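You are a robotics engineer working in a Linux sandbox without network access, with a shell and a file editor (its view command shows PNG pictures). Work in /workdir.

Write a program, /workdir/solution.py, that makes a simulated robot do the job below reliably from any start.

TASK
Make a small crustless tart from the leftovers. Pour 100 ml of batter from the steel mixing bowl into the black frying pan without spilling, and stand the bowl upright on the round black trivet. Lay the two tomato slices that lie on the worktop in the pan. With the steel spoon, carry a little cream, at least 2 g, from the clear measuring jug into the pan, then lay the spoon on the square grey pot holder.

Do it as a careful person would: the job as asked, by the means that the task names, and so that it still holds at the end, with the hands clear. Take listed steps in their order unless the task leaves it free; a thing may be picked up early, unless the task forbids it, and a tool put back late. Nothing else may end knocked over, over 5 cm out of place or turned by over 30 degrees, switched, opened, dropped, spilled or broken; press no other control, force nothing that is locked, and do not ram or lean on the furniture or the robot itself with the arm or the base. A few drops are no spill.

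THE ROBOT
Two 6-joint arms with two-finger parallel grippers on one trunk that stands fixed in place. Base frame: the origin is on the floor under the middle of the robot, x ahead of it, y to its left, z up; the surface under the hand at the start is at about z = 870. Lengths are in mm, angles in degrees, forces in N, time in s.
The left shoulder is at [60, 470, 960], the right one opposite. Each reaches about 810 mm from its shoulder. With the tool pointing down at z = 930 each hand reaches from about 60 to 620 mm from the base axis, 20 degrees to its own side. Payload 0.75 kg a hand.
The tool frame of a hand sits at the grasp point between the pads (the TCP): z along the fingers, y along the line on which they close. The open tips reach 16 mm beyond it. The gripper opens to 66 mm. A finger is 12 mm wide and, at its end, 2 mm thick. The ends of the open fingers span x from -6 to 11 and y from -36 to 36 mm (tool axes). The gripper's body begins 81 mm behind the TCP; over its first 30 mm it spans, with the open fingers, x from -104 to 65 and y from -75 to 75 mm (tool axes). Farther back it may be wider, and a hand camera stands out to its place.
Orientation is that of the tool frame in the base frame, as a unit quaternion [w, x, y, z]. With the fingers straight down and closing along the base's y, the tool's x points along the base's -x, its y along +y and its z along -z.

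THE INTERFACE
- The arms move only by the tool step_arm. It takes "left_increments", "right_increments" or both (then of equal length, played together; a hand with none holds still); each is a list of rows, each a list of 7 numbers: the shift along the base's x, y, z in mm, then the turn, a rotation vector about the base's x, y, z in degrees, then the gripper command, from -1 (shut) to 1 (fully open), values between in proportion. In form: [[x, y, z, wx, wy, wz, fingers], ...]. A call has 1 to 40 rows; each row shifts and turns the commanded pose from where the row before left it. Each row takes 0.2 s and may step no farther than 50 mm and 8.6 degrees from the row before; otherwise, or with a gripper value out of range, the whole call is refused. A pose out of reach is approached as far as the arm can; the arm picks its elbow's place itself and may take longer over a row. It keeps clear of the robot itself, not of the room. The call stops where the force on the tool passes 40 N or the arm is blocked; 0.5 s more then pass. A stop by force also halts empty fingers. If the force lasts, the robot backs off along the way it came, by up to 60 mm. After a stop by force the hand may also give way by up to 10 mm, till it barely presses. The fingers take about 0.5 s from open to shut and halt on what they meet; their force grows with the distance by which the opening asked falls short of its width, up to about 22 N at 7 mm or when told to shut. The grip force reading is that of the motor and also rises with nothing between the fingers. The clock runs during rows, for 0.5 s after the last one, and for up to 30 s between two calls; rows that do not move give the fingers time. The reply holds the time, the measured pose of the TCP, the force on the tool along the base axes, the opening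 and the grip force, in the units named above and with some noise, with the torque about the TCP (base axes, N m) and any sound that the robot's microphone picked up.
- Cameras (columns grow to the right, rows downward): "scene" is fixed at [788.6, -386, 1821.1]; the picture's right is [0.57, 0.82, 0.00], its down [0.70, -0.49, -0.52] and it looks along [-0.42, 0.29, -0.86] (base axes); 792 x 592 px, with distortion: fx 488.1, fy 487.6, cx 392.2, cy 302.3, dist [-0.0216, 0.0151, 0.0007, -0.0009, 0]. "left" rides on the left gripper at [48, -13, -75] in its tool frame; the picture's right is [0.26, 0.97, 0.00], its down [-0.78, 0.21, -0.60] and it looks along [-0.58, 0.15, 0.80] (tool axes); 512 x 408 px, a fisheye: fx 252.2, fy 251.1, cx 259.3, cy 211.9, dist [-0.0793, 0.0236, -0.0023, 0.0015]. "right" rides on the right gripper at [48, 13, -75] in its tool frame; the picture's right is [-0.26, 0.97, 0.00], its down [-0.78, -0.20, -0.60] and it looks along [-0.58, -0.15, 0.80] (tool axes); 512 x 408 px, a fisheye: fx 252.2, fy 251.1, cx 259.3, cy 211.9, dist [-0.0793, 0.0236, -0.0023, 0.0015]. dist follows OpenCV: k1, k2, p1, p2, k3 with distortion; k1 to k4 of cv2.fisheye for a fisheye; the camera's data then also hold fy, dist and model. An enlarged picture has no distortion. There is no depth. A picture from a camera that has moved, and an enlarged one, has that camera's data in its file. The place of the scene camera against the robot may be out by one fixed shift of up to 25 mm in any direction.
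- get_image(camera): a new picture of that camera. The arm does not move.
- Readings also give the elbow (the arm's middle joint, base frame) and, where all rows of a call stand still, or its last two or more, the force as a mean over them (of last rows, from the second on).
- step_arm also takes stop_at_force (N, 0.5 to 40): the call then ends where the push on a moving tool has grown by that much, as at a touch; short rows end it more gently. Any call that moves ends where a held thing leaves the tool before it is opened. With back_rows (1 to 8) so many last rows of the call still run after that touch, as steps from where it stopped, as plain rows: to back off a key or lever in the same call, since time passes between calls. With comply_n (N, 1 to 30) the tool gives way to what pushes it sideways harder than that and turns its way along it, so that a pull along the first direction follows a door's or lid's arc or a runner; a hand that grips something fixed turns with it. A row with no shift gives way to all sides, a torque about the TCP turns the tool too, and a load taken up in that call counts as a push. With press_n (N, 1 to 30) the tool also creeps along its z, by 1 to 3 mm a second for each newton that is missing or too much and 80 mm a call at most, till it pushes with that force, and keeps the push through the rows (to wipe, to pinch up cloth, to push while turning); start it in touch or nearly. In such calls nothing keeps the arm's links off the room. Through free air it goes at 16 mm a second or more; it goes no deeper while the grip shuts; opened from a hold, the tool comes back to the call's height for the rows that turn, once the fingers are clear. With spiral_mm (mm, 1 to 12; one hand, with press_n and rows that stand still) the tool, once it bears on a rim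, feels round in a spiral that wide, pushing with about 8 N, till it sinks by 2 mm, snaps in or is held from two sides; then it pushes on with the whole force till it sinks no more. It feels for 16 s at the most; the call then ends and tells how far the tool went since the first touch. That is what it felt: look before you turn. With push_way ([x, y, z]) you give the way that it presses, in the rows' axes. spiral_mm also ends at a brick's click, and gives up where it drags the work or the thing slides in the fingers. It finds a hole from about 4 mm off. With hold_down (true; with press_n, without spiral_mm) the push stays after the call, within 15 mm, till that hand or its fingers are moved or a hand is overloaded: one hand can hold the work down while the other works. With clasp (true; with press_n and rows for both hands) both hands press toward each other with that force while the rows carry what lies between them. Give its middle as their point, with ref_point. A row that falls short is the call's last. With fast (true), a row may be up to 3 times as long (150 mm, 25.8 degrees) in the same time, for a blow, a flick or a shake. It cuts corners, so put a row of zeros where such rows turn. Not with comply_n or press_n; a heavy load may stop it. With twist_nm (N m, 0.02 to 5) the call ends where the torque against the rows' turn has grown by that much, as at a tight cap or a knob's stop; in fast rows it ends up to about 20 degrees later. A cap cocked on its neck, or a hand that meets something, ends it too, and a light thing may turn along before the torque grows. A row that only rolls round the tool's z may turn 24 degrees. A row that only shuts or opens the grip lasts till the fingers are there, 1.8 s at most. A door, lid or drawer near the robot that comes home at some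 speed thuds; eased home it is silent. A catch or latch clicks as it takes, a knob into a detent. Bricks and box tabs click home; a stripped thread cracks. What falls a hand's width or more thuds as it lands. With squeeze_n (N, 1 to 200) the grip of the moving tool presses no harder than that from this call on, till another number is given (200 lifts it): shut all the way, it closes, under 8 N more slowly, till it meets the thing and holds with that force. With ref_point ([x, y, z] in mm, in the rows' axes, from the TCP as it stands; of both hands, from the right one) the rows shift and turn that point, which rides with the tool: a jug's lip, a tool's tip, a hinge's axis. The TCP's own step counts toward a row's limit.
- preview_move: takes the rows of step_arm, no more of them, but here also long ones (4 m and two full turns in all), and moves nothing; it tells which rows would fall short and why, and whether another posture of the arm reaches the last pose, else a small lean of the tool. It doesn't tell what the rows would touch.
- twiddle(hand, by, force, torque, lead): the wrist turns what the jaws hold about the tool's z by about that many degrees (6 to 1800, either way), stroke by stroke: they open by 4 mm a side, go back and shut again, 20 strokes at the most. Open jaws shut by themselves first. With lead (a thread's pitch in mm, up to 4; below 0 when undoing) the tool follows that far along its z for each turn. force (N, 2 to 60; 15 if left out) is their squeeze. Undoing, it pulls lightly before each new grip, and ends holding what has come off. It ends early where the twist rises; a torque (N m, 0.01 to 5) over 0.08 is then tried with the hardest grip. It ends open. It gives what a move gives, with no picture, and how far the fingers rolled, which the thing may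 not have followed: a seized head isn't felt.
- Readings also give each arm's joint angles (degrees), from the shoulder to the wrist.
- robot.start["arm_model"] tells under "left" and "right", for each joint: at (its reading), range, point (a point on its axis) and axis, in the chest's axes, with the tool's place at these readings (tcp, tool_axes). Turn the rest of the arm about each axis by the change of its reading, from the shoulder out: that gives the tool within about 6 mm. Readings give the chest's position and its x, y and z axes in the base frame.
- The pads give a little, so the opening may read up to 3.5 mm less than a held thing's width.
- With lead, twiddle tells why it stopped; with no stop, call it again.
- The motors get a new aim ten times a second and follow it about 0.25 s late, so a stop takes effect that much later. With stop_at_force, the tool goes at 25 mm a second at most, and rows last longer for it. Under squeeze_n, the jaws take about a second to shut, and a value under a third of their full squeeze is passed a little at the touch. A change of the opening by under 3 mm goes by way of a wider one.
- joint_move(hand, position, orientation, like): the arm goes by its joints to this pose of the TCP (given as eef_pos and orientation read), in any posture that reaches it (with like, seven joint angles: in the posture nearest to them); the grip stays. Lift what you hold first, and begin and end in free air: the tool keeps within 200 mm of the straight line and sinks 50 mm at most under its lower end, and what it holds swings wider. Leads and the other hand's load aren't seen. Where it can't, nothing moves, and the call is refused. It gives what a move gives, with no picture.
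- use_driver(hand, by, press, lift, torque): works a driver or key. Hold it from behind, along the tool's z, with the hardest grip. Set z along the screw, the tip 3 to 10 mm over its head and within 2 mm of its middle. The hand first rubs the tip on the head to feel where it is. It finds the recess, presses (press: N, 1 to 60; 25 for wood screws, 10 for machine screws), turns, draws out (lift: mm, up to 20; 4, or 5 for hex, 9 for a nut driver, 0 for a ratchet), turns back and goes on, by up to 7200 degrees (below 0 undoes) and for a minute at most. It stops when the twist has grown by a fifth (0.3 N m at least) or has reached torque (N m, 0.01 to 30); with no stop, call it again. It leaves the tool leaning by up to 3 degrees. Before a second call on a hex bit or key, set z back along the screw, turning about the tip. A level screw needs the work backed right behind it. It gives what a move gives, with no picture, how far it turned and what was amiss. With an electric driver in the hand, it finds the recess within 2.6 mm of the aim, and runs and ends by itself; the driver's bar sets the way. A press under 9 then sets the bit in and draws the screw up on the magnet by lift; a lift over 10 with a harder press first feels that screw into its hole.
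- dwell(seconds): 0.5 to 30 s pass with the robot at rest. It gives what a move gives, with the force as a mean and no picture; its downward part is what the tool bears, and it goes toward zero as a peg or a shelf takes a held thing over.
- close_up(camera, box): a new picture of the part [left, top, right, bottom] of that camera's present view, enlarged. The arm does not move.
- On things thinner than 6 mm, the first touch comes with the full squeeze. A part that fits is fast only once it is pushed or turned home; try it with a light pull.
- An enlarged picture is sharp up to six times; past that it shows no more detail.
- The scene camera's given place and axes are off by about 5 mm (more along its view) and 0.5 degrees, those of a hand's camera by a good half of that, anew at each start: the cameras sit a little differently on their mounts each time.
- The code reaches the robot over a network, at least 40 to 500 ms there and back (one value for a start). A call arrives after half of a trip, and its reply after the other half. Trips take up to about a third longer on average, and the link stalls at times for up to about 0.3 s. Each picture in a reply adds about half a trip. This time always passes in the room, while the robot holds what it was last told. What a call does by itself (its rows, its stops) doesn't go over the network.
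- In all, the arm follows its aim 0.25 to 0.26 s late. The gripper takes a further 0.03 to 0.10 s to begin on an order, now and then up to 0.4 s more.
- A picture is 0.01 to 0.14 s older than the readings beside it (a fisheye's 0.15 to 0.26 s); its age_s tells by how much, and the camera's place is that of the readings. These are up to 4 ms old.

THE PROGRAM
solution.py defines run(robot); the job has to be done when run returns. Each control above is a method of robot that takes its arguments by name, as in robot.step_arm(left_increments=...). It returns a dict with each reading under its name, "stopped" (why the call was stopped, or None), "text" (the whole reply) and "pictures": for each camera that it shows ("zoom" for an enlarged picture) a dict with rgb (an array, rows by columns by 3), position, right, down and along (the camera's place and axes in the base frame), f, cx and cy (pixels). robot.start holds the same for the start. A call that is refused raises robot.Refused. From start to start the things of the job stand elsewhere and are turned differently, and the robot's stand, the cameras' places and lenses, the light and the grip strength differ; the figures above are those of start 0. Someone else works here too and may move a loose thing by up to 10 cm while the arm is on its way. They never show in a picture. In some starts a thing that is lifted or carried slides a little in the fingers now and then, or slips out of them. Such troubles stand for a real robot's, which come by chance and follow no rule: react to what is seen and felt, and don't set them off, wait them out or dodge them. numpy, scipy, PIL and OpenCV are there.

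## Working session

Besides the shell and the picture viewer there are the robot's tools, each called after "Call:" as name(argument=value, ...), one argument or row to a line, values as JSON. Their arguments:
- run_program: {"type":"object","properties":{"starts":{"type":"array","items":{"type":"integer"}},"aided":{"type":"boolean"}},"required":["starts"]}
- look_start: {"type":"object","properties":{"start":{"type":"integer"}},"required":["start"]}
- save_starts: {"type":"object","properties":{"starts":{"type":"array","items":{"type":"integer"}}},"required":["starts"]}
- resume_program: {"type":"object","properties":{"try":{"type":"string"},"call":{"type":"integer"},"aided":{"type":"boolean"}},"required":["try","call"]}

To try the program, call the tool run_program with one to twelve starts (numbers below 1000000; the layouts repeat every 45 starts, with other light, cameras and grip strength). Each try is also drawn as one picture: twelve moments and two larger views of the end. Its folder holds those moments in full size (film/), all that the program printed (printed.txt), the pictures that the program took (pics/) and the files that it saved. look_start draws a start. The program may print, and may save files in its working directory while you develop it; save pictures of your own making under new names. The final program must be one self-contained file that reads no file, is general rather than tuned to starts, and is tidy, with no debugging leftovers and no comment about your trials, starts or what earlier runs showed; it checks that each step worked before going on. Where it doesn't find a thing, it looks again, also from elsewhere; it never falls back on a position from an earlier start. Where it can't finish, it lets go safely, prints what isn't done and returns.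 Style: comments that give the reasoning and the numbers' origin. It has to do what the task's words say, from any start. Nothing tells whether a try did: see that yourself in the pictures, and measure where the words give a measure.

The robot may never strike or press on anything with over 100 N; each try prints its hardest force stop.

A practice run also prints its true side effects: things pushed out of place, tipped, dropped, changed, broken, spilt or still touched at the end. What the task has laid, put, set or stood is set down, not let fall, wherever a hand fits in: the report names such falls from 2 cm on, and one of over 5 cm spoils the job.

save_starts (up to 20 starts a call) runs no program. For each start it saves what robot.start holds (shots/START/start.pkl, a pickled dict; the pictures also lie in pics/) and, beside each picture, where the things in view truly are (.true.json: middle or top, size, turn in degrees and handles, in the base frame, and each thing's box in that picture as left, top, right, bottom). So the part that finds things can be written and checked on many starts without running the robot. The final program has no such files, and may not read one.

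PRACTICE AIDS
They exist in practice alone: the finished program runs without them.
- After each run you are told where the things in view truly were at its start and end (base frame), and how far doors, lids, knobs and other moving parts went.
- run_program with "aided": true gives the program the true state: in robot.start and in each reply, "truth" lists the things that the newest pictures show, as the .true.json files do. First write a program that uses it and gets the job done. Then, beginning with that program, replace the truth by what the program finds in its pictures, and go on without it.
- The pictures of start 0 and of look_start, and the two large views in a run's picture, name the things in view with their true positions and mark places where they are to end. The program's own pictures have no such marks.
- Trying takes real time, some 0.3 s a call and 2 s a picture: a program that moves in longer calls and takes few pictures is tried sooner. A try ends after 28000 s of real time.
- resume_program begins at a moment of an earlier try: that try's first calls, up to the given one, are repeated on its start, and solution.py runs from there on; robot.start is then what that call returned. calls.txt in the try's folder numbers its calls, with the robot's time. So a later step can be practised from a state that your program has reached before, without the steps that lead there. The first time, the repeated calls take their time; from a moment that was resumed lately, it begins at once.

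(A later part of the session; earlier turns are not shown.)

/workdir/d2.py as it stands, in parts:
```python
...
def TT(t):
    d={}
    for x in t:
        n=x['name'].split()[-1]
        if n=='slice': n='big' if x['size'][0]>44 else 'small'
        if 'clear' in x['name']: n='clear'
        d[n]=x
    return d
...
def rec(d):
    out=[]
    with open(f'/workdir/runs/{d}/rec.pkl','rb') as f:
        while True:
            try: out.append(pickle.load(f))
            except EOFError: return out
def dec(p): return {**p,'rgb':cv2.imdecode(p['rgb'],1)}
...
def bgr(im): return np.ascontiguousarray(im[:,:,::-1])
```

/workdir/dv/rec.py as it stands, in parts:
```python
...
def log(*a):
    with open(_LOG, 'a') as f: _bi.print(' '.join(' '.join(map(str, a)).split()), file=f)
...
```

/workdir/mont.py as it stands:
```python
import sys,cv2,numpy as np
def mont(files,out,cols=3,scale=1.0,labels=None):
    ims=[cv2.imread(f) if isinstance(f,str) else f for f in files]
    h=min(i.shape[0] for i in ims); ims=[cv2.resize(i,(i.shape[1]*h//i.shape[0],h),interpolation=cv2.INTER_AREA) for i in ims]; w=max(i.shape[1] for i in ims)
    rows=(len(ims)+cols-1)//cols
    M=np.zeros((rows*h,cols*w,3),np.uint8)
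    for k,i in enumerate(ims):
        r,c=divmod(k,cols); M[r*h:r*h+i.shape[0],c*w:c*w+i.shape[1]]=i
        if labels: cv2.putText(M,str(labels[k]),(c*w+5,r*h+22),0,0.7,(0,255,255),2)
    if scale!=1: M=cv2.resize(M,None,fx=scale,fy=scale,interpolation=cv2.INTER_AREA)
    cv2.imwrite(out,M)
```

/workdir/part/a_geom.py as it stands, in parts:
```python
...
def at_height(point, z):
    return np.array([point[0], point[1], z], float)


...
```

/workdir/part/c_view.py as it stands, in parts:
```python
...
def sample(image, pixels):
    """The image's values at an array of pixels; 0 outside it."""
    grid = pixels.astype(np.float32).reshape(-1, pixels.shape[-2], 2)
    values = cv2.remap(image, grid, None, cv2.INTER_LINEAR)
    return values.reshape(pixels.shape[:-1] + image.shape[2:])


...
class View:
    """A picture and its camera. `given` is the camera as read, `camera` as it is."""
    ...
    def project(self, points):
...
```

```bash
cd /workdir; cat part/e_calib.py dv/rec.py dv/x1.py d2.py t22.py; nproc
```

```text
# ---------------------------------------------------------------------------
# The kitchen: what the robot knows of itself and of the things
# ---------------------------------------------------------------------------

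# Poses for Arm.polar from which a hand sees its half of the worktop. They turn each
# joint widely, so that the error of each reading shows in the pictures.
LOOKOUTS = [(40, 330, 1200, 35, 0, 0), (25, 400, 1110, 20, 0, -30), (20, 420, 1130, 20, 30, 30),
            (30, 520, 1100, 20, 15, 70), (45, 540, 1100, 25, 0, -50), (65, 450, 1130, 25, -30, -30)]


class Kitchen:
    def __init__(self, robot):
        self.robot, self.readings = robot, dict(robot.start)
        self.right, self.left = self.arms = [Arm(robot, self.readings, s) for s in ("right", "left")]
        self.scene_error = STILL  # from the scene camera's given pose to its true one
        self.bowl, self.pan, self.trivet, self.jug = Bowl(), Pan(), Trivet(), Jug()
        self.slices, self.holder, self.spoon = [Slice(), Slice()], Holder(), Spoon()
        self.round_things = [self.bowl, self.pan, self.trivet, self.jug, *self.slices]
        self.things = [*self.round_things, self.holder, self.spoon]

    def wait(self, seconds):
        self.readings.update(self.robot.dwell(seconds=seconds))

    def standing(self, but=None):
        """The things that stand at a known place."""
        return [t for t in self.things if t.pose and t not in (but, self.left.load, self.right.load)]

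    def clearance(self, points, but=None):
        """The least gap between the points and the things."""
        return min((np.maximum(apart(points, top) - radius, points[:, 2] - top[2]).min()
                    for thing in self.standing(but) for top, radius in thing.posts()), default=np.inf)

    def correct(self, view):
        """Puts the view's camera where it truly is; returns that pose's slopes."""
        arm = view.arm
        if arm is None:
            view.camera = view.given.stepped(self.scene_error)
            return np.eye(6)
        tool, slopes = arm.chain.forward(view.q + arm.offsets)
        tool = tool @ arm.chain.forward(view.q)[0].inverse() @ view.tool
        view.camera = tool @ (view.tool.inverse() @ view.given).stepped(arm.mount)
        slopes[:3] += np.radians(np.cross(slopes[3:].T, view.camera.p - tool.p)).T
        return np.hstack([slopes, np.kron(np.eye(2), tool.R)])

    def look(self, arm=None, whole=False):
        """A view from a hand or the scene camera; unless whole, less the arms and their loads."""
        camera = arm.side if arm else "scene"
        if arm:  # its picture is a quarter of a second older than its pose
            self.wait(0.5)
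        reply = self.robot.get_image(camera=camera)
        self.readings.update(reply)
        view = View(reply["pictures"][camera], arm)
        self.correct(view)
        for other in self.arms:
            for corners in other.blocks() if other is not arm else []:
                view.hide(corners)
            if other.load:
                outline = other.load.outline[::4]
                view.hide(other.held @ np.vstack([1.08 * outline, outline * [0.7, 0.7, 0]]))
        if whole:
            view.clear = view.whole
        return view

    def look_round(self, arm):
        views = []
        arm.rise()
        for lookout in LOOKOUTS:
            arm.swing(arm.polar(*lookout))
            views.append(self.look(arm))
        arm.park()
        return views

    def cells(self, thing):
        """Where a thing may be: within reach of the arm that needs it, and not in another."""
        arms = [self.left] if thing in (self.jug, self.holder, self.spoon) else self.arms
        reach = 680 if thing in (self.holder, self.spoon, *self.slices) else 830
        allowed = np.any([apart(GRID, arm.shoulder) < reach for arm in arms], 0) & (GRID[..., 0] > 220)
        for other in self.standing(thing):
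            if other.pose.p[2] < TABLE + 3:  # else it may stand on this very thing
                allowed &= apart(GRID, other.pose.p) > other.radius + thing.radius / 2
        return allowed

    def spot(self, thing, views):
        """Finds a thing again within the 100 mm by which someone may have moved it."""
        return thing.pose and thing.find(views, self.cells(thing) & (apart(GRID, thing.pose.p) < 130))

    def locate(self, thing, *arms):
        """Finds a thing from where the cameras are, or else from elsewhere."""
        if self.spot(thing, [self.look(arm) for arm in (None, *arms)]):
            return
        views = []
        for arm in sorted(self.arms, key=lambda a: apart(a.shoulder, (thing.pose or Pose()).p)):
            if not arm.load:
                views += self.look_round(arm) + [self.look()]
                if self.spot(thing, views) or thing.find(views, self.cells(thing)):
                    return
        raise Trouble(f"the {thing.name} can't be found")

    def survey(self):
        """Finds the things, and by them calibrates arms and cameras."""
        for thing in self.things:
            thing.pose = None
        for arm in self.arms:
            arm.park()
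        views = self.look_round(self.right) + self.look_round(self.left) + [self.look()]
        marks = [thing for thing in self.round_things if thing.find(views[-1:], self.cells(thing))]
        if len(marks) < 3 or self.calibrate(views, marks) < 0.4:
            raise Trouble("the cameras don't agree on where the things are")
        for thing in self.things:
            if not self.spot(thing, views):
                thing.pose = None
                thing.find(views, self.cells(thing))

    def calibrate(self, views, marks):
        """Adjusts cameras, joint offsets and marks till the marks' outlines lie on their edges.

        Returns the share of outline points that do so, for the hand where it is smaller.
        """
        # The unknowns with their likely sizes: the scene camera's pose; each arm's joint
        # offsets and camera mount; each mark's place and growth; the play in each view.
        sizes = {None: [15] * 3 + [0.5] * 3}
        sizes.update({arm: [1, 0.6, 0.6, 3, 1.5, 2] + [2] * 3 + [0.3] * 3 for arm in self.arms})
        sizes.update({mark: [50, 50, mark.slack] for mark in marks})
        sizes.update({view: [0.5] * 3 + [0.1] * 3 for view in views})
        spread, ends = np.concatenate([*sizes.values()]), np.cumsum([*map(len, sizes.values())])
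        of = {key: slice(end - len(sizes[key]), end) for key, end in zip(sizes, ends)}
        state, first = np.zeros(len(spread)), {mark: (mark.pose, mark.radius) for mark in marks}

        def apply():
            self.scene_error = state[of[None]].copy()
            for arm in self.arms:
                arm.offsets, arm.mount = state[of[arm]].reshape(2, 6).copy()
            for mark, (pose, radius) in first.items():
                x, y, growth = state[of[mark]]
                mark.pose = pose + [x, y, 0]
                mark.grow(radius + growth - mark.radius)

        # A joint that is 6 degrees off shifts a hand's picture by about 30 pixels.
        for reach in (32, 32, 24, 16, 12, 8, 6, 4, 3, 3):
            apply()
            rows, misses, counts = [], [], {arm: np.full(2, 1e-6) for arm in (None, *self.arms)}
            for view in views:
                slopes = np.zeros((6, len(state)))
                slopes[:, of[view.arm]], slopes[:, of[view]] = self.correct(view), np.eye(6)
                view.camera = view.camera.stepped(state[of[view]])
                for mark in marks:
                    points, miss, gain, growing, shown = mark.trace(
                        view, mark.pose, reach if view.arm else min(reach, 4))
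                    row = -np.hstack([gain, np.radians(np.cross(points - view.camera.p, gain))]) @ slopes
                    row[:, of[mark]] = np.column_stack([gain[:, :2], growing])
                    rows.append(row)
                    misses.append(miss)
                    counts[view.arm] += (np.abs(miss) < 1.2).sum(), shown * len(mark.outline)
            state += robust_solve(np.vstack(rows), np.concatenate(misses), reach / 4, spread, state)
        apply()
        return min(np.divide(*counts[arm]) for arm in self.arms)


# ---- development recorder
import pickle as _pk, time as _tm, builtins as _bi, traceback as _tb, copy as _cp
np.set_printoptions(precision=1, suppress=True, linewidth=200)
_LOG = 'log.txt'; _T = {}
def log(*a):
    with open(_LOG, 'a') as f: _bi.print(' '.join(' '.join(map(str, a)).split()), file=f)
def print(*a): log('PRINT', *a); _bi.print(*a)
def _TT(r):
    d = {}
    for x in r.get('truth') or []:
        n = x['name'].split()[-1]
        if n == 'slice': n = 'big' if x['size'][0] > 44 else 'small'
        if 'clear' in x['name']: n = 'clear'
        d[n] = x
    return d
def _vs(t, pose):
    k = t.name.split()[-1]; off = dict(pan=[88, 0, 43], bowl=[0, 0, 52.5], jug=[15, 0, 72], spoon=[0, 0, 11], trivet=[0, 0, 9], holder=[0, 0, 6]).get(k, [0, 0, 3])
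    c = pose @ off if k != 'pan' else pose.p + off
    if k == 'jug' and k in _T and abs(pose.heading) < 1e-3: c = pose.p + 15 * way(_T[k]['yaw']) + 72 * Z
    L = [_T[n] for n in ([k] if k != 'slice' else ['big', 'small']) if n in _T]
    if not L: return ''
    x = min(L, key=lambda x: norm(c - x['centre'])); return f"err{c - x['centre']} yaw {pose.heading:.0f}/{x['yaw']} tilt {pose.tilt:.0f}/{x['tilt']}"
class Rec:
    def __init__(s, robot, save=True):
        s._r = robot; s.save = save; s.start = robot.start; s.Refused = robot.Refused; s.n = 0; s._keep('start', {}, robot.start); s.t0 = _tm.process_time()
    def _keep(s, name, kw, r):
        r = dict(r)
        if r.get('pictures'):
            for k, x in _TT(r).items():
                if k in _T and norm(np.subtract(x['centre'], _T[k]['centre'])) > 12 and not any(a.load and a.load.name.split()[-1] in (k, 'slice' * (k in ('big', 'small'))) for a in _J.arms): log('MOVED', k, _T[k]['centre'], x['centre'], x['yaw'], x['tilt'])
                _T[k] = x
            if s.save: r['pictures'] = {k: {**p, 'rgb': cv2.imencode('.png', p['rgb'], [cv2.IMWRITE_PNG_COMPRESSION, 1])[1]} for k, p in r['pictures'].items()}
        if s.save:
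            with open('rec.pkl', 'ab') as f: _pk.dump((name, kw, r), f)
    def __getattr__(s, name):
        def call(**kw):
            cpu = _tm.process_time() - s.t0
            r = getattr(s._r, name)(**kw); s.n += 1; s._keep(name, _cp.deepcopy(kw), r)
            who = [f.name for f in _tb.extract_stack()[:-1]]; who = who[who.index('do') + 1:] if 'do' in who else who
            who = '/'.join(n for n in who if n not in ('attempt', 'succeeds', 'send', 'follow', '<lambda>', '<listcomp>', 'glide', 'move'))
            sides = [k for k in ('left', 'right') if k + '_increments' in kw or kw.get('hand') == k]
            txt = ''
            for k in sides:
                a = getattr(_J, k); a.readings.update(r); i = lambda v: ','.join(map(str, np.round(v).astype(int)))
                txt += f"{k[0]}{len(kw.get(k+'_increments', []))} {a.pose.p} lag {i(a.command.p - a.reading.p)} F {i(r[k+'_contact_force'])} w{a.width}"
            log(f"#{s.n} t{r.get('time') or ''} {who} {txt or [*kw.values()]} {'STOP ' + r['stopped'] if r.get('stopped') else ''}", f'cpu{cpu:.1f}' if cpu > 1.5 else '', [(k, v) for k, v in r.items() if k not in ('stopped', 'text', 'time', 'chest position', 'chest axes', 'truth', 'pictures', 'taken') and 'allow' not in k and not k.startswith(('left_', 'right_'))] or '')
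            s.t0 = _tm.process_time()
            return r
        return call
def _hook(cls, name, show):
    f = getattr(cls, name)
    def send(self, *a, **k):
        r = f(self, *a, **k); t = show(self, r, *a, **k)
        if t: log('  ', t)
        return r
    setattr(cls, name, send)
_hook(Thing, 'match', lambda t, r, v, *a: f"FIND {t.name.split()[-1]} v{len(v)} {r[0]:.2f}{'' if r[0] > t.least else ' NO'} {r[1].p[:2]} g{r[2]:.1f} {_vs(t, r[1])}")
_hook(Jug, 'handle', lambda t, r, *a: f"HANDLE {wrap(r)}/{_T.get('jug', {}).get('yaw')}")
_hook(Bowl, 'gauge', lambda t, r, v: f"GAUGE {r[0] and round(r[0], 1)} slip{BOWL_HOLD.step_to(r[1].inverse() @ v.arm.pose)} {_vs(t, r[1])}")
_hook(Kitchen, 'calibrate', lambda j, r, v, m: f"CALIB {r:.2f} marks {len(m)} {j.scene_error} {j.right.offsets} {j.left.offsets}")
_hook(Kitchen, 'look', lambda j, r, arm=None, **k: ' '.join(f"HELD {a.load.name.split()[-1]} {_vs(a.load, a.held)}" for a in j.arms if a.load and not arm))
_hook(Job, 'pour_portion', lambda j, r, t: f"POUR aim {t:.1f} got {(r @ j.right.hold.inverse()).tilt:.1f}")
def run(robot, save=True):
    global _J
    _J = Job(Rec(robot, save))
    try: _J.do()
    except Exception: log('CRASH', _tb.format_exc()); raise


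# ---- extra pictures for the cream, and go on after a failed step
def _zoom(j, point, half):
    v = j._scene; c = v.project(np.array([point]))[0]; h = half * v.focal[0] / norm(point - v.camera.p)
    j.robot.close_up(camera='scene', box=[int(x) for x in (*(c - h), *(c + h))])
_look0 = Kitchen.look
def look(self, arm=None, whole=False):
    v = _look0(self, arm, whole=whole)
    if not arm: self._scene = v
    return v
Kitchen.look = look
def check_cream(self):
    _zoom(self, self.right.held @ [94, 0, 10], 75); return True
Job.check_cream = check_cream
_scoop0 = Job.scoop
def scoop(self, foot):
    r = _scoop0(self, foot); check_cream(self); self.look(); self.look(self.left); return r
Job.scoop = scoop
_attempt0 = Job.attempt
def attempt(self, step):
    if not _attempt0(self, step): log('FAILED STEP')
    return True
Job.attempt = attempt
import pickle,glob,json,os,sys,time
import numpy as np, cv2
from mont import mont
np.set_printoptions(precision=1,suppress=True,linewidth=200)
for _f in sorted(glob.glob('/workdir/part/*.py')): exec(compile(open(_f).read(),_f,'exec'))
def start(s): return pickle.load(open(f'/workdir/shots/{s}/start.pkl','rb'))
def TT(t):
    d={}
    for x in t:
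        n=x['name'].split()[-1]
        if n=='slice': n='big' if x['size'][0]>44 else 'small'
        if 'clear' in x['name']: n='clear'
        d[n]=x
    return d
def places(T):
    o={}
    for k,x in T.items():
        if k not in ('bowl','pan','trivet','big','small','spoon','jug','holder'): continue
        c=np.array(x['centre'][:2]); w=way(x['yaw'])[:2]
        if k=='pan': c=c-88*w
        if k=='jug': c=c-15*w
        if k=='holder': c=c-13.5*np.array([-w[1],w[0]])
        o[k]=np.r_[c,x['yaw']]
    return o
def truth(s): return places(TT(json.load(open(f'/workdir/shots/{s%45}/pics/000_scene.true.json'))['things']))
def rec(d):
    out=[]
    with open(f'/workdir/runs/{d}/rec.pkl','rb') as f:
        while True:
            try: out.append(pickle.load(f))
            except EOFError: return out
def dec(p): return {**p,'rgb':cv2.imdecode(p['rgb'],1)}
def pics(d):
    """list of (call no, camera, picture, readings)"""
    rd={}; o=[]
    for i,(n,kw,r) in enumerate(rec(d)):
        rd={**rd,**r}
        if n in('get_image','close_up'): o.append((i,kw['camera'],dec(list(r['pictures'].values())[0]),rd))
    return o
def bgr(im): return np.ascontiguousarray(im[:,:,::-1])
from d2 import *
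import re
g=np.moveaxis(np.mgrid[150:-150:-2,150:-150:-2,0:1],0,-1)[:,:,0].astype(float)
def plan(r,pan,cam):
    p=dec(r['pictures'][cam]); v=View(p); return bgr(sample(p['rgb'],v.project(g+pan)))
rows=[]; FULL='043_start104 043_start107 043_start110 043_start129 043_start133 044_start126 044_start138'.split()
for d in sorted(glob.glob(f'runs/04[34]_*'),key=lambda d:d[5:] not in FULL):
    R=rec(d[5:]); L=['']+[l for l in open(d+'/log.txt') if l[0]=='#']; pan=at_height(np.array(TT(R[0][2]['truth'])['pan']['centre'])-[88,0,0],877)
    txt=open(d+'/log.txt').read(); off=np.array(re.findall(r'\[(.*?)\]',re.search('CALIB.*',txt).group(0))[1].split(),float); o=[]; rd=dict(R[0][2]); ims=[]
    for i in range(1,len(L)):
        if 'lay_slice' in L[i] and 'take_slice/a' in L[i]: break
        if R[i][0]=='dwell' and R[i][1]['seconds']==10 and len(o)<3:
            rd.update(R[i][2]); a=Arm(None,rd,'right'); a.offsets=off; B=a.pose@(BOWL_HOLD+[2.5,0,-2.5]).inverse(); lip=B@[0,-108,105]-pan
            o.append(str(lip.round().astype(int)))
        for cam in R[i][2].get('pictures') or {}:
            if o and (cam=='left' or (cam=='scene' and 'pour_b' not in L[i] and 'stand_bowl/locate' not in L[i])):
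                im=plan(R[i][2],pan,cam); cv2.putText(im,f'{d[6:8]}_{d[-3:]} {i}',(2,14),0,.45,(0,255,255),1); ims.append(im)
    print('FULL' if d[5:] in FULL else '    ',d[6:8],d[-3:],*o,[round(float(x)) for x in re.findall(r'GAUGE (\d\S+)',txt)])
    if d[5:] in '043_start107 043_start129 044_start126 044_start138 043_start125 044_start130 043_start133'.split(): rows.append(np.hstack((ims[-7:]+[g.astype(np.uint8)*0]*7)[:7]))
cv2.imwrite('v/a.png',np.vstack(rows))
2
```

```bash
cd /workdir; python t22.py; ls -la --time-style=full-iso runs/044_start138/pics | head -8; head -5 runs/044_start138/calls.txt; ls runs/044_start138
```

```text
FULL 43 129 [ 5 -5 86] [ 5 -4 81] [150, 70, 44]
FULL 44 126 [ 4 -7 87] [ 4 -5 80] [152, 74, 52]
FULL 43 110 [ 3 -4 85] [19 -8 89] [153, 112, 39]
FULL 43 133 [  9   2 112] [ 28   4 112] [155, 105, 42]
FULL 44 138 [ -2 -13  78] [  1 -12  76] [156, 71, 54]
FULL 43 104 [  3  -2 109] [  8  -5 100] [154, 106, 37]
FULL 43 107 [ -2  -3 115] [ -3  -6 102] [ -5  -7 100] [152, 74, 57, 50]
     43 101 [  9  -5 116] [ 12  -5 108] [152, 74, 53]
     43 113 [ 12  -5 115] [ 14  -8 106] [154, 81, 53]
     44 150 [ 15  -2 116] [ 22  -4 116] [ 22  -3 113] [155, 86, 59, 54]
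     43 122 []
     44 110 [ 5 -5 82] [15 -8 84] [ 21 -11  89] [153, 101, 62, 63, 61, 62, 62, 62, 61, 63, 52]
     44 130 [  5   7 100] [ 5  4 86] [ 5  2 86] [157, 90, 70, 58]
     44 136 [ 10  -2 119] [ 16  -4 114] [ 15  -5 114] [154, 89, 64, 58, 57, 58, 58, 58, 57, 58, 53]
     43 118 [ 2 -3 99] [ 18  -3 101] [154, 97, 43]
     44 124 [  4 -10 106] [  9  -9 104] [156, 99, 58]
     44 122 [  9   1 121] [ 14  -3 119] [ 13  -8 115] [157, 86, 60, 62, 60, 62, 62, 61, 61, 61, 54]
     44 113 [ 12  -5 114] [ 13  -8 101] [ 14  -8 107] [157, 82, 61, 55]
     44 149 [  4  -2 107] [  7  -3 104] [  5  -3 107] [153, 94, 58, 58, 58, 56, 48]
     43 136 [ 10  -1 119] [ 16  -1 117] [154, 96, 56]
     43 125 [ 12  -3 116] [ 27  -4 115] [153, 94, 44]
     44 125 [  9  -4 110] [ 28  -3 117] [24 -3 94] [152, 100, 56, 50]
     44 139 [  6  -6 111] [  7  -5 113] [153, 79, 53]
     43 139 [  2  -5 114] [ 10  -7 115] [154, 74, 53]
total 47952
drwxr-xr-x 2 agent agent  12288 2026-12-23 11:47:29.860169318 +0000 .
drwxr-xr-x 4 agent agent   4096 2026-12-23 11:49:20.126327579 +0000 ..
-rw-r--r-- 1 agent agent    273 1970-01-01 00:00:00.000000000 +0000 000_left.json
-rw-r--r-- 1 agent agent 255065 1970-01-01 00:00:00.000000000 +0000 000_left.png
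-rw-r--r-- 1 agent agent    274 1970-01-01 00:00:00.000000000 +0000 000_right.json
-rw-r--r-- 1 agent agent 323551 1970-01-01 00:00:00.000000000 +0000 000_right.png
-rw-r--r-- 1 agent agent    275 1970-01-01 00:00:00.000000000 +0000 000_scene.json
1 3.8 s step_arm
2 6.9 s step_arm
3 9.4 s step_arm
4 10.6 s dwell
5 10.9 s get_image
calls.txt
film
film.png
log.txt
pics
printed.txt
rec.pkl
solution.py
```

```bash
cd /workdir; awk '/carry_cream/{f=1} f' runs/044_start138/log.txt | cut -c1-150 | sed 's/carry_cream\///' | head -175
```

```text
#218 t take_spoon/locate/look/look ['scene']
FIND spoon v1 0.30 [440.1 146.1] g-0.0 err[-4.9 -5.9 0. ] yaw 3/0.0 tilt 0/0
#219 t358.1 take_spoon/approach/grip l1 [ 58.7 222.9 1123.5] lag 1,-3,-4 F 0,1,-2 w35.9
#220 t361.9 take_spoon/approach/travel/swing l15 [ 401.2 149.4 1078.4] lag 6,-5,2 F -8,10,-4 w35.9
#221 t364.5 take_spoon/approach/travel/settle l9 [404.4 147.7 954.5] lag 2,-3,-4 F 1,-2,6 w35.9
#222 t365.5 take_spoon/approach/travel/settle l1 [405.4 145.6 946.9] lag 4,-4,-1 F -8,12,-2 w35.9
#223 t366.6 take_spoon/approach/travel/settle l1 [406.1 143.9 948.9] lag 4,-4,1 F -8,12,-1 w35.9
#224 t take_spoon/approach/locate/look/look ['scene']
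#225 t368.4 take_spoon/approach/locate/look/look/wait [0.5]
#226 t take_spoon/approach/locate/look/look ['left']
FIND spoon v2 0.17 [447.8 149.3] g-0.0 err[ 2.8 -2.7 0. ] yaw 0/0.0 tilt 0/0
#227 t371.1 take_spoon/settle l5 [436.3 147.7 925.3] lag 4,-3,-3 F -3,3,4 w35.9
#228 t373.3 take_spoon/touch_down/settle l7 [463.6 149.6 901.1] lag 6,-5,0 F -11,9,3 w35.9
#229 t374.3 take_spoon/touch_down/shift l1 [464.8 148.9 897. ] lag 6,-4,0 F -8,8,3 w35.9
#230 t375.4 take_spoon/touch_down/shift l1 [466.2 148.7 894.2] lag 5,-3,-1 F -6,5,4 w35.9
#231 t376.4 take_spoon/touch_down/shift l1 [467.4 148. 891.6] lag 4,-2,-2 F -2,0,5 w35.9
#232 t377.4 take_spoon/touch_down/shift l1 [467.5 147.5 889.3] lag 3,-1,-4 F 2,-3,5 w35.9
#233 t378.4 take_spoon/touch_down/shift l1 [467. 147.9 886.7] lag 2,-1,-5 F 1,-4,9 w35.7
#234 t379.4 take_spoon/touch_down/shift l1 [467. 148. 886.4] lag 2,0,-9 F 0,-6,13 w35.7
#235 t380.6 take_spoon/touch_down/relax l2 [466.5 149. 887.2] lag 2,-1,2 F 2,-2,-1 w36.5
#236 t381.7 take_spoon/take/grip l1 [465.1 148.2 887.1] lag 4,0,2 F 0,-1,-2 w18.8
#237 t382.9 take_spoon/take/grip l1 [464.8 148.2 887.2] lag 4,0,2 F 3,-4,0 w5.3
#238 t384.7 take_spoon/shift l5 [443.7 151.8 887.2] lag -3,-4,1 F 13,-9,2 w5.3
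#239 t386.3 take_spoon/shift l4 [415.4 151.1 887.3] lag -3,-3,0 F 11,-9,0 w5.3
#240 t390.3 take_spoon/rise l16 [ 413.4 149.6 1062.8] lag 2,1,17 F 0,-1,-9 w5.3
#241 t392.7 pass_spoon/settle l8 [ 278.7 112.4 1090.6] lag 1,-3,0 F -5,16,-11 w5.3
#242 t394.7 pass_spoon/grip r1 [ 58.6 -225. 1125.1] lag 1,5,-5 F 1,-3,-6 w45.0
#243 t399.5 pass_spoon/swing r16 [ 267.1 -111.5 1240.8] lag 2,4,-9 F 0,0,7 w47.5
#244 t401.3 pass_spoon/swing r0 [ 263.6 -117. 1366.5] lag 5,17,-134 F -1,2,7 w42.8
#245 t404.3 pass_spoon/swing r11 [ 100.2 -16.7 1115.1] lag -1,0,6 F 5,-13,-3 w42.8
#246 t405.9 pass_spoon/settle r4 [ 123.7 3.3 1107.5] lag 0,3,8 F 2,-14,-2 w42.8
#247 t406.9 pass_spoon/settle r1 [ 123.5 6.2 1114.5] lag 1,2,9 F 2,-13,-2 w42.8
#248 t pass_spoon/check_spoon/look/look ['scene']
HELD spoon err[ 0.6 2. -1.3] yaw 34/35.0 tilt 14/15
#249 t408.6 pass_spoon/check_spoon/look/look/wait [0.5]
#250 t pass_spoon/check_spoon/look/look ['right']
#251 t410.4 pass_spoon/check_spoon/look/look/wait [0.5]
#252 t pass_spoon/check_spoon/look/look ['left']
#253 t413.0 pass_spoon/settle r7 [ 167.8 37. 1107.6] lag 2,3,9 F 1,-15,-2 w42.8
#254 t415.4 pass_spoon/take/grip r1 [ 168.1 39. 1109.1] lag 1,1,7 F -1,-5,-1 w17.7
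#255 t416.6 pass_spoon/take/grip r1 [ 168.4 38.8 1105.8] lag 1,1,11 F 2,-8,0 w2.1
#256 t417.8 pass_spoon/release/grip l1 [ 277.3 110.8 1090.8] lag 3,-1,-1 F -1,3,0 w11.2
#257 t419.0 pass_spoon/release/grip l1 [ 277.3 110.7 1090.7] lag 3,-1,-1 F -1,4,-1 w43.1
#258 t421.4 pass_spoon/shift l8 [ 247.3 86.4 1172. ] lag 1,0,-1 F -5,22,-17 w43.1
#259 t locate/look/look ['scene']
HELD spoon err[-1.3 3.4 -8.4] yaw 34/35.0 tilt 15/13
#260 t423.2 locate/look/look/wait [0.5]
#261 t locate/look/look ['left']
FIND pan v2 0.37 [585.8 -33.1] g-0.1 err[-3.2 -3.1 0. ] yaw -0/0.0 tilt 0/0
#262 t429.0 carry_cream r22 [ 509.2 -235.4 1099.3] lag 1,1,9 F -15,-1,-1 w1.9
#263 t434.0 park/swing l21 [ 59.2 218.5 1121. ] lag 1,2,-1 F 2,-10,9 w43.1
#264 t locate/look/look ['scene']
HELD spoon err[-6.5 1.7 -8.6] yaw 82/83.0 tilt 11/10
FIND jug v1 0.69 [539.6 259.9] g-0.0 err[-2.3 -2.6 0. ] yaw -0/174.0 tilt 0/0
#265 t435.6 approach/grip l1 [ 58.6 218.7 1120.5] lag 1,1,-1 F 0,-10,8 w50.2
#266 t439.4 approach/travel/swing l15 [ 494.9 328.2 1088.9] lag 7,0,3 F -10,2,-5 w50.2
#267 t440.8 approach/travel/settle l3 [ 498.7 328.7 1065.6] lag 3,-1,-4 F 1,-1,7 w50.2
#268 t441.8 approach/travel/settle l1 [ 500.9 329.3 1059.8] lag 4,-2,-2 F -3,2,4 w50.2
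#269 t approach/locate/look/look ['scene']
HELD spoon err[-7.3 1.4 -8. ] yaw 82/83.0 tilt 11/10
#270 t443.5 approach/locate/look/look/wait [0.5]
#271 t approach/locate/look/look ['left']
FIND jug v2 0.66 [541.3 259.1] g0.0 err[-0.6 -3.3 0. ] yaw -0/174.0 tilt 0/0
#272 t445.6 settle l4 [ 520.5 323.3 1027.8] lag 6,-2,2 F -13,3,-3 w50.2
#273 t446.6 settle l1 [ 525. 322. 1033.2] lag 5,-1,2 F -13,3,-4 w50.2
#274 t448.6 settle l6 [548.6 315.8 995.5] lag 7,-1,3 F -13,4,-2 w50.2
#275 t449.8 take/grip l1 [549.4 315.9 996.1] lag 6,-1,3 F -13,3,-1 w12.2
#276 t451.0 take/grip l1 [549.8 315.8 995.8] lag 6,-1,3 F -14,3,1 w6.1
#277 t452.6 carry/settle l4 [ 550.1 316.4 1001.8] lag 6,-2,15 F -13,4,-12 w6.1
#278 t453.8 carry/settle l2 [ 551.3 316.5 1006.7] lag 5,-2,23 F -7,2,-14 w6.1
#279 t454.7 carry/settle l1 [ 551.4 315.5 1007.3] lag 3,-1,31 F 14,-5,-7 w6.1
#280 t455.7 carry/settle l1 [ 551.9 316.5 1016.7] lag 1,-2,29 F 18,-5,-5 w6.1
#281 t457.9 carry l7 [ 582.4 293.2 1032.2] lag 5,-4,14 F -18,7,-11 w6.1
#282 t458.9 carry/touch_down/settle l1 [ 583.8 292.5 1031.8] lag 4,-4,9 F 0,0,0 w6.1
#283 t460.3 carry/touch_down/settle l3 [ 585.1 290.2 1010.8] lag 3,-4,8 F -4,1,-4 w6.1
#284 t461.3 carry/touch_down/shift l1 [ 584.6 290.3 1006.9] lag 3,-4,8 F 1,0,0 w6.1
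#285 t462.3 carry/touch_down/shift l1 [ 584.1 290.1 1003.4] lag 4,-3,8 F 2,0,1 w6.1
#286 t463.3 carry/touch_down/shift l1 [ 585. 289.4 1000.1] lag 3,-3,7 F 3,-1,5 w6.1
#287 t464.3 carry/touch_down/shift l1 [585.8 289.6 998.6] lag 2,-3,4 F 6,0,6 w6.1
#288 t465.3 carry/touch_down/shift l1 [587. 291.5 996.7] lag 0,-4,2 F 12,-2,9 w6.1
#289 t466.3 carry/touch_down/shift l1 [587.4 291.7 996.4] lag -1,-5,-1 F 13,-2,12 w6.1
#290 t467.3 carry/touch_down/relax l1 [587.9 292.3 996.1] lag -1,-1,3 F 9,-3,4 w6.1
#291 t473.1 tip l25 [ 565.7 176.2 1031.5] lag 3,-4,6 F -19,19,-6 w5.9
#292 t474.5 tip l3 [ 564.7 167.9 1030.9] lag 3,-3,6 F -20,19,-7 w5.9
#293 t475.5 tip l1 [ 564.6 165.9 1030.5] lag 2,-3,6 F -8,10,-2 w5.9
#294 t476.5 tip l1 [ 564.4 164.4 1030.4] lag 3,-3,6 F -18,21,-7 w5.9
#295 t check_spoon/look/look ['scene']
HELD spoon err[-7.1 2.2 -7.6] yaw 82/82.0 tilt 11/10 HELD jug err[ 3.3 -6.6 -5.4] yaw 172/167.0 tilt 47/46
#296 t478.2 check_spoon/look/look/wait [0.5]
#297 t check_spoon/look/look ['right']
#298 t479.9 check_spoon/look/look/wait [0.5]
#299 t check_spoon/look/look ['left']
#300 t482.4 scoop/scoop r6 [ 507.6 -209.8 1004.5] lag 0,2,4 F 3,-1,4 w1.9
#301 t483.6 scoop/scoop/settle r2 [ 508.6 -200.1 1011.2] lag 0,2,27 F -2,-1,-2 w1.9
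#302 t484.8 scoop/scoop/settle r2 [ 509.7 -199.6 1030.5] lag -1,0,28 F -1,-1,-3 w1.9
#303 t scoop/scoop/check_cream/_zoom ['scene', [424, 218, 504, 298]] [('7.32 times; it has an f, cx and cy of its own', '')]
#304 t488.7 scoop/scoop r13 [ 531.5 -37.7 1040.1] lag 1,3,13 F -18,-11,0 w1.9
#305 t490.1 scoop/scoop/settle r3 [ 534.2 -24. 1031.9] lag 0,3,13 F -18,-13,1 w1.9
#306 t491.3 scoop/scoop/settle r2 [ 534.4 -21.8 1021.9] lag -1,3,7 F 4,1,4 w1.9
#307 t494.3 scoop/scoop r11 [ 514.2 -198.8 1035.7] lag -5,-1,23 F 17,4,0 w1.9
#308 t scoop/scoop/check_cream/_zoom ['scene', [426, 216, 507, 297]] [('7.23 times; it has an f, cx and cy of its own', '')]
#309 t497.8 scoop/scoop r11 [ 516.8 -149.8 1076.9] lag -1,4,10 F -19,-7,-2 w1.9
#310 t501.5 scoop/scoop/wait [3]
#311 t scoop/check_cream/_zoom ['scene', [417, 250, 494, 327]] [('7.62 times; it has an f, cx and cy of its own', '')]
#312 t scoop/look/look ['scene']
HELD spoon err[-9.8 -3.6 -9.8] yaw 83/81.0 tilt 49/47 HELD jug err[ 3.3 -6.3 -5.6] yaw 172/167.0 tilt 47/47
#313 t503.8 scoop/look/look/wait [0.5]
#314 t scoop/look/look ['left']
#315 t506.7 scoop/scoop r8 [ 507.4 -211. 995.9] lag 0,0,5 F 4,1,4 w1.9
#316 t507.8 scoop/scoop/settle r2 [ 508.8 -203.7 1003.4] lag -1,2,27 F -2,-1,-3 w1.7
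#317 t509.2 scoop/scoop/settle r3 [ 509.8 -200.4 1029.7] lag -1,1,29 F 0,-1,-3 w1.7
#318 t scoop/scoop/check_cream/_zoom ['scene', [424, 219, 504, 300]] [('7.23 times; it has an f, cx and cy of its own', '')]
#319 t513.2 scoop/scoop r13 [ 531.4 -37.2 1039.4] lag 0,3,14 F -19,-11,0 w1.9
#320 t514.7 scoop/scoop/settle r3 [ 534.3 -23.6 1031.7] lag 0,3,13 F -19,-12,-1 w1.9
#321 t515.9 scoop/scoop/settle r2 [ 535.5 -21.3 1022. ] lag -2,2,8 F 4,1,5 w1.9
#322 t518.9 scoop/scoop r11 [ 514.2 -198.8 1035.6] lag -6,0,23 F 18,4,1 w1.9
#323 t scoop/scoop/check_cream/_zoom ['scene', [427, 217, 508, 298]] [('7.23 times; it has an f, cx and cy of its own', '')]
#324 t522.1 scoop/scoop r10 [ 516.8 -149.7 1076.9] lag -1,4,10 F -19,-6,-1 w1.9
#325 t525.9 scoop/scoop/wait [3]
#326 t scoop/check_cream/_zoom ['scene', [417, 249, 494, 327]] [('7.52 times; it has an f, cx and cy of its own', '')]
#327 t scoop/look/look ['scene']
HELD spoon err[-8.5 -3.9 -9.9] yaw 83/82.0 tilt 49/47 HELD jug err[ 3.7 -6.4 -5.7] yaw 172/167.0 tilt 47/47
#328 t528.3 scoop/look/look/wait [0.5]
#329 t scoop/look/look ['left']
#330 t531.1 carry_cream r8 [ 514.9 -237.7 1085.2] lag -5,0,16 F 13,1,0 w1.7
#331 t536.7 put_back/untip l24 [582. 289.6 995.2] lag 3,1,2 F 10,-5,11 w5.9
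#332 t538.3 put_back/carry/settle l4 [578.3 289.6 995.8] lag 3,-1,19 F 1,0,-7 w5.9
#333 t539.5 put_back/carry/settle l2 [ 580.3 292.3 1004.8] lag 4,-4,29 F -5,4,-15 w5.9
#334 t540.7 put_back/carry/settle l2 [ 580.9 288.4 1007.7] lag 4,-4,37 F 1,0,-14 w5.9
#335 t541.7 put_back/carry/settle l1 [ 583.1 286.5 1014. ] lag 2,-2,38 F 14,-6,-8 w5.9
#336 t543.9 put_back/carry l7 [ 553.4 313.4 1022.7] lag 0,-1,29 F 20,-7,-3 w5.9
#337 t545.0 put_back/carry/touch_down/settle l1 [ 551.8 313.4 1018.9] lag 2,-1,28 F 19,-7,-4 w5.9
#338 t545.9 put_back/carry/touch_down/settle l1 [ 549.6 316.3 1012.9] lag 2,-1,25 F 16,-6,-3 w5.9
#339 t547.0 put_back/carry/touch_down/settle l1 [ 550. 318.9 1012.3] lag 1,-3,23 F 10,-2,-8 w5.9
#340 t547.9 put_back/carry/touch_down/settle l1 [ 548.9 317.1 1011.7] lag 1,-3,21 F 6,-2,-7 w5.9
#341 t548.9 put_back/carry/touch_down/shift l1 [ 548.7 316.8 1011.7] lag 2,-3,17 F 10,-4,-1 w5.9
#342 t549.9 put_back/carry/touch_down/shift l1 [ 548.2 316.5 1008.9] lag 3,-3,16 F 9,-2,0 w5.9
#343 t550.9 put_back/carry/touch_down/shift l1 [ 548.5 316.3 1008.1] lag 3,-3,13 F 6,-2,-1 w5.9
#344 t551.9 put_back/carry/touch_down/shift l1 [ 548.1 316.2 1005.8] lag 4,-3,11 F 5,-3,-1 w5.9
#345 t552.9 put_back/carry/touch_down/shift l1 [ 548. 316. 1003.5] lag 4,-2,9 F 3,-2,0 w5.9
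#346 t553.9 put_back/carry/touch_down/shift l1 [ 548.6 315.8 1001.9] lag 5,-2,7 F 2,-2,4 w5.9
#347 t554.8 put_back/carry/touch_down/shift l1 [ 549.4 316.6 1001. ] lag 4,-2,4 F 4,-1,6 w5.9
#348 t555.8 put_back/carry/touch_down/relax l1 [549.6 318.5 999.9] lag 0,-2,4 F 10,-3,2 w5.9
#349 t557.0 put_back/release/grip l1 [548.2 318.6 998.3] lag 1,-2,6 F 10,-3,3 w12.0
#350 t558.4 put_back/release/grip l1 [547.8 318.7 998. ] lag 2,-2,6 F 4,0,0 w46.0
#351 t561.2 put_back/shift l10 [ 491.4 333.5 1071.5] lag -1,-2,12 F 7,-1,-4 w46.0
#352 t565.0 put_back/park/swing l15 [ 60.2 218.1 1120.2] lag 0,2,0 F 1,-8,2 w46.0
#353 t570.0 lay_spoon/pass_spoon/settle r21 [ 174.9 29.8 1100.4] lag -3,5,9 F 2,-15,1 w1.9
#354 t571.2 lay_spoon/pass_spoon/settle r2 [ 172.5 35.5 1109.7] lag -3,4,9 F 3,-15,0 w1.7
#355 t572.7 lay_spoon/pass_spoon/grip l1 [ 58.4 219.4 1120.4] lag 1,1,-1 F 1,-8,5 w42.9
#356 t577.7 lay_spoon/pass_spoon/swing l21 [ 242.5 99. 1172.2] lag 3,0,0 F -7,20,-16 w42.9
#357 t579.3 lay_spoon/pass_spoon/settle l4 [ 259.6 92. 1129.7] lag 1,6,11 F 7,-23,12 w42.9
#358 t580.5 lay_spoon/pass_spoon/settle l2 [ 261.8 98.1 1137.6] lag 1,5,13 F 0,0,-7 w42.9
#359 t581.5 lay_spoon/pass_spoon/settle l1 [ 262.2 97.7 1140.3] lag 0,5,13 F 0,1,-8 w42.9
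MOVED jug [544.0, 173.0, 956.0] [525.0, 271.0, 942.0] 167.0 0
#360 t lay_spoon/pass_spoon/check_spoon/look/look ['scene']
HELD spoon err[-19.9 58.2 -11.2] yaw 35/0.0 tilt 15/12
#361 t583.3 lay_spoon/pass_spoon/check_spoon/look/look/wait [0.5]
#362 t lay_spoon/pass_spoon/check_spoon/look/look ['right']
#363 t585.1 lay_spoon/pass_spoon/check_spoon/look/look/wait [0.5]
#364 t lay_spoon/pass_spoon/check_spoon/look/look ['left']
#365 t587.8 lay_spoon/pass_spoon/settle l7 [ 278.9 113.4 1095.3] lag 2,3,9 F 6,-17,8 w42.9
#366 t588.8 lay_spoon/pass_spoon/settle l1 [ 280.5 112.8 1094. ] lag 2,2,5 F 5,-13,8 w42.9
#367 t589.8 lay_spoon/pass_spoon/settle l1 [ 280.4 112.7 1093.7] lag 2,0,2 F 2,1,-1 w42.9
#368 t590.8 lay_spoon/pass_spoon/settle l1 [ 280.1 113.1 1093.7] lag 1,-1,-1 F -4,12,-6 w42.9
#369 t591.8 lay_spoon/pass_spoon/settle l1 [ 280.1 112.7 1092. ] lag 1,-3,-2 F -3,9,-3 w42.9
#370 t593.0 lay_spoon/pass_spoon/take/grip l1 [ 280. 111.5 1090.7] lag 1,-2,-1 F -3,10,-5 w17.9
#371 t594.2 lay_spoon/pass_spoon/take/grip l1 [ 279.9 111.7 1090.8] lag 2,-2,-1 F -6,13,-7 w0.0
PRINT Trouble: an opening of 0.0 mm is no hold on the spoon.
#372 t595.4 <genexpr>/recover/release/grip l1 [ 279.9 111.6 1090.7] lag 2,-2,-1 F 0,-2,4 w6.1
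#373 t596.6 <genexpr>/recover/release/grip l1 [ 279.8 111.7 1090.5] lag 2,-2,0 F 1,-1,3 w40.1
#374 t598.6 <genexpr>/recover/shift l6 [ 256.2 94.2 1153.9] lag 1,-1,0 F -6,20,-15 w40.1
#375 t603.6 <genexpr>/recover/park/swing l21 [ 59.3 219. 1121.6] lag 1,1,-2 F 1,-9,9 w40.1
#376 t604.5 <genexpr>/recover/grip r1 [ 171.6 37.4 1109.6] lag -2,2,9 F 1,-3,0 w2.1
#377 t605.5 lay_spoon/pass_spoon/settle r1 [ 171.6 37.4 1109.5] lag -2,2,10 F 0,-2,0 w2.1
```

```bash
cd /workdir; cat > t23.py <<'E'
from d2 import *
import re
g=np.moveaxis(np.mgrid[150:-150:-2,150:-150:-2,0:1],0,-1)[:,:,0].astype(float)
def plan(r,pan,cam):
    p=dec(r['pictures'][cam]); v=View(p); return bgr(sample(p['rgb'],v.project(g+pan)))
rows=[]
for d in sys.argv[1:]:
    R=rec(d); L=['']+[l for l in open('runs/'+d+'/log.txt') if l[0]=='#']; pan=at_height(np.array(TT(R[0][2]['truth'])['pan']['centre'])-[88,0,0],877)
    o=0; ims=[]; n=0
    for i in range(1,len(L)):
        if 'lay_slice' in L[i] and 'take_slice/a' in L[i]: break
        if R[i][0]=='dwell' and R[i][1]['seconds']==10: o+=1
        for cam in R[i][2].get('pictures') or {}:
            if o and ((cam=='left' and (o<3 or 'stand' in L[i])) or (cam=='scene' and 'lay_slice/locate' in L[i])):
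                im=plan(R[i][2],pan,cam); cv2.putText(im,f'{d[1:3]}_{d[-3:]} {i} p{o}',(2,14),0,.45,(0,255,255),1); ims.append(im)
    rows.append(np.hstack((ims[:4]+[g.astype(np.uint8)*0]*4)[:4]))
while len(rows)%2: rows.append(rows[0]*0)
h=len(rows)//2
cv2.imwrite('v/a.png',np.hstack([np.vstack(rows[:h]),np.vstack(rows[h:])]))
E
python t23.py 043_start101 043_start139 044_start124 044_start136 044_start113 043_start113 044_start139 044_start150 044_start130 044_start110 043_start107 044_start126
```

```text
(no output)
```

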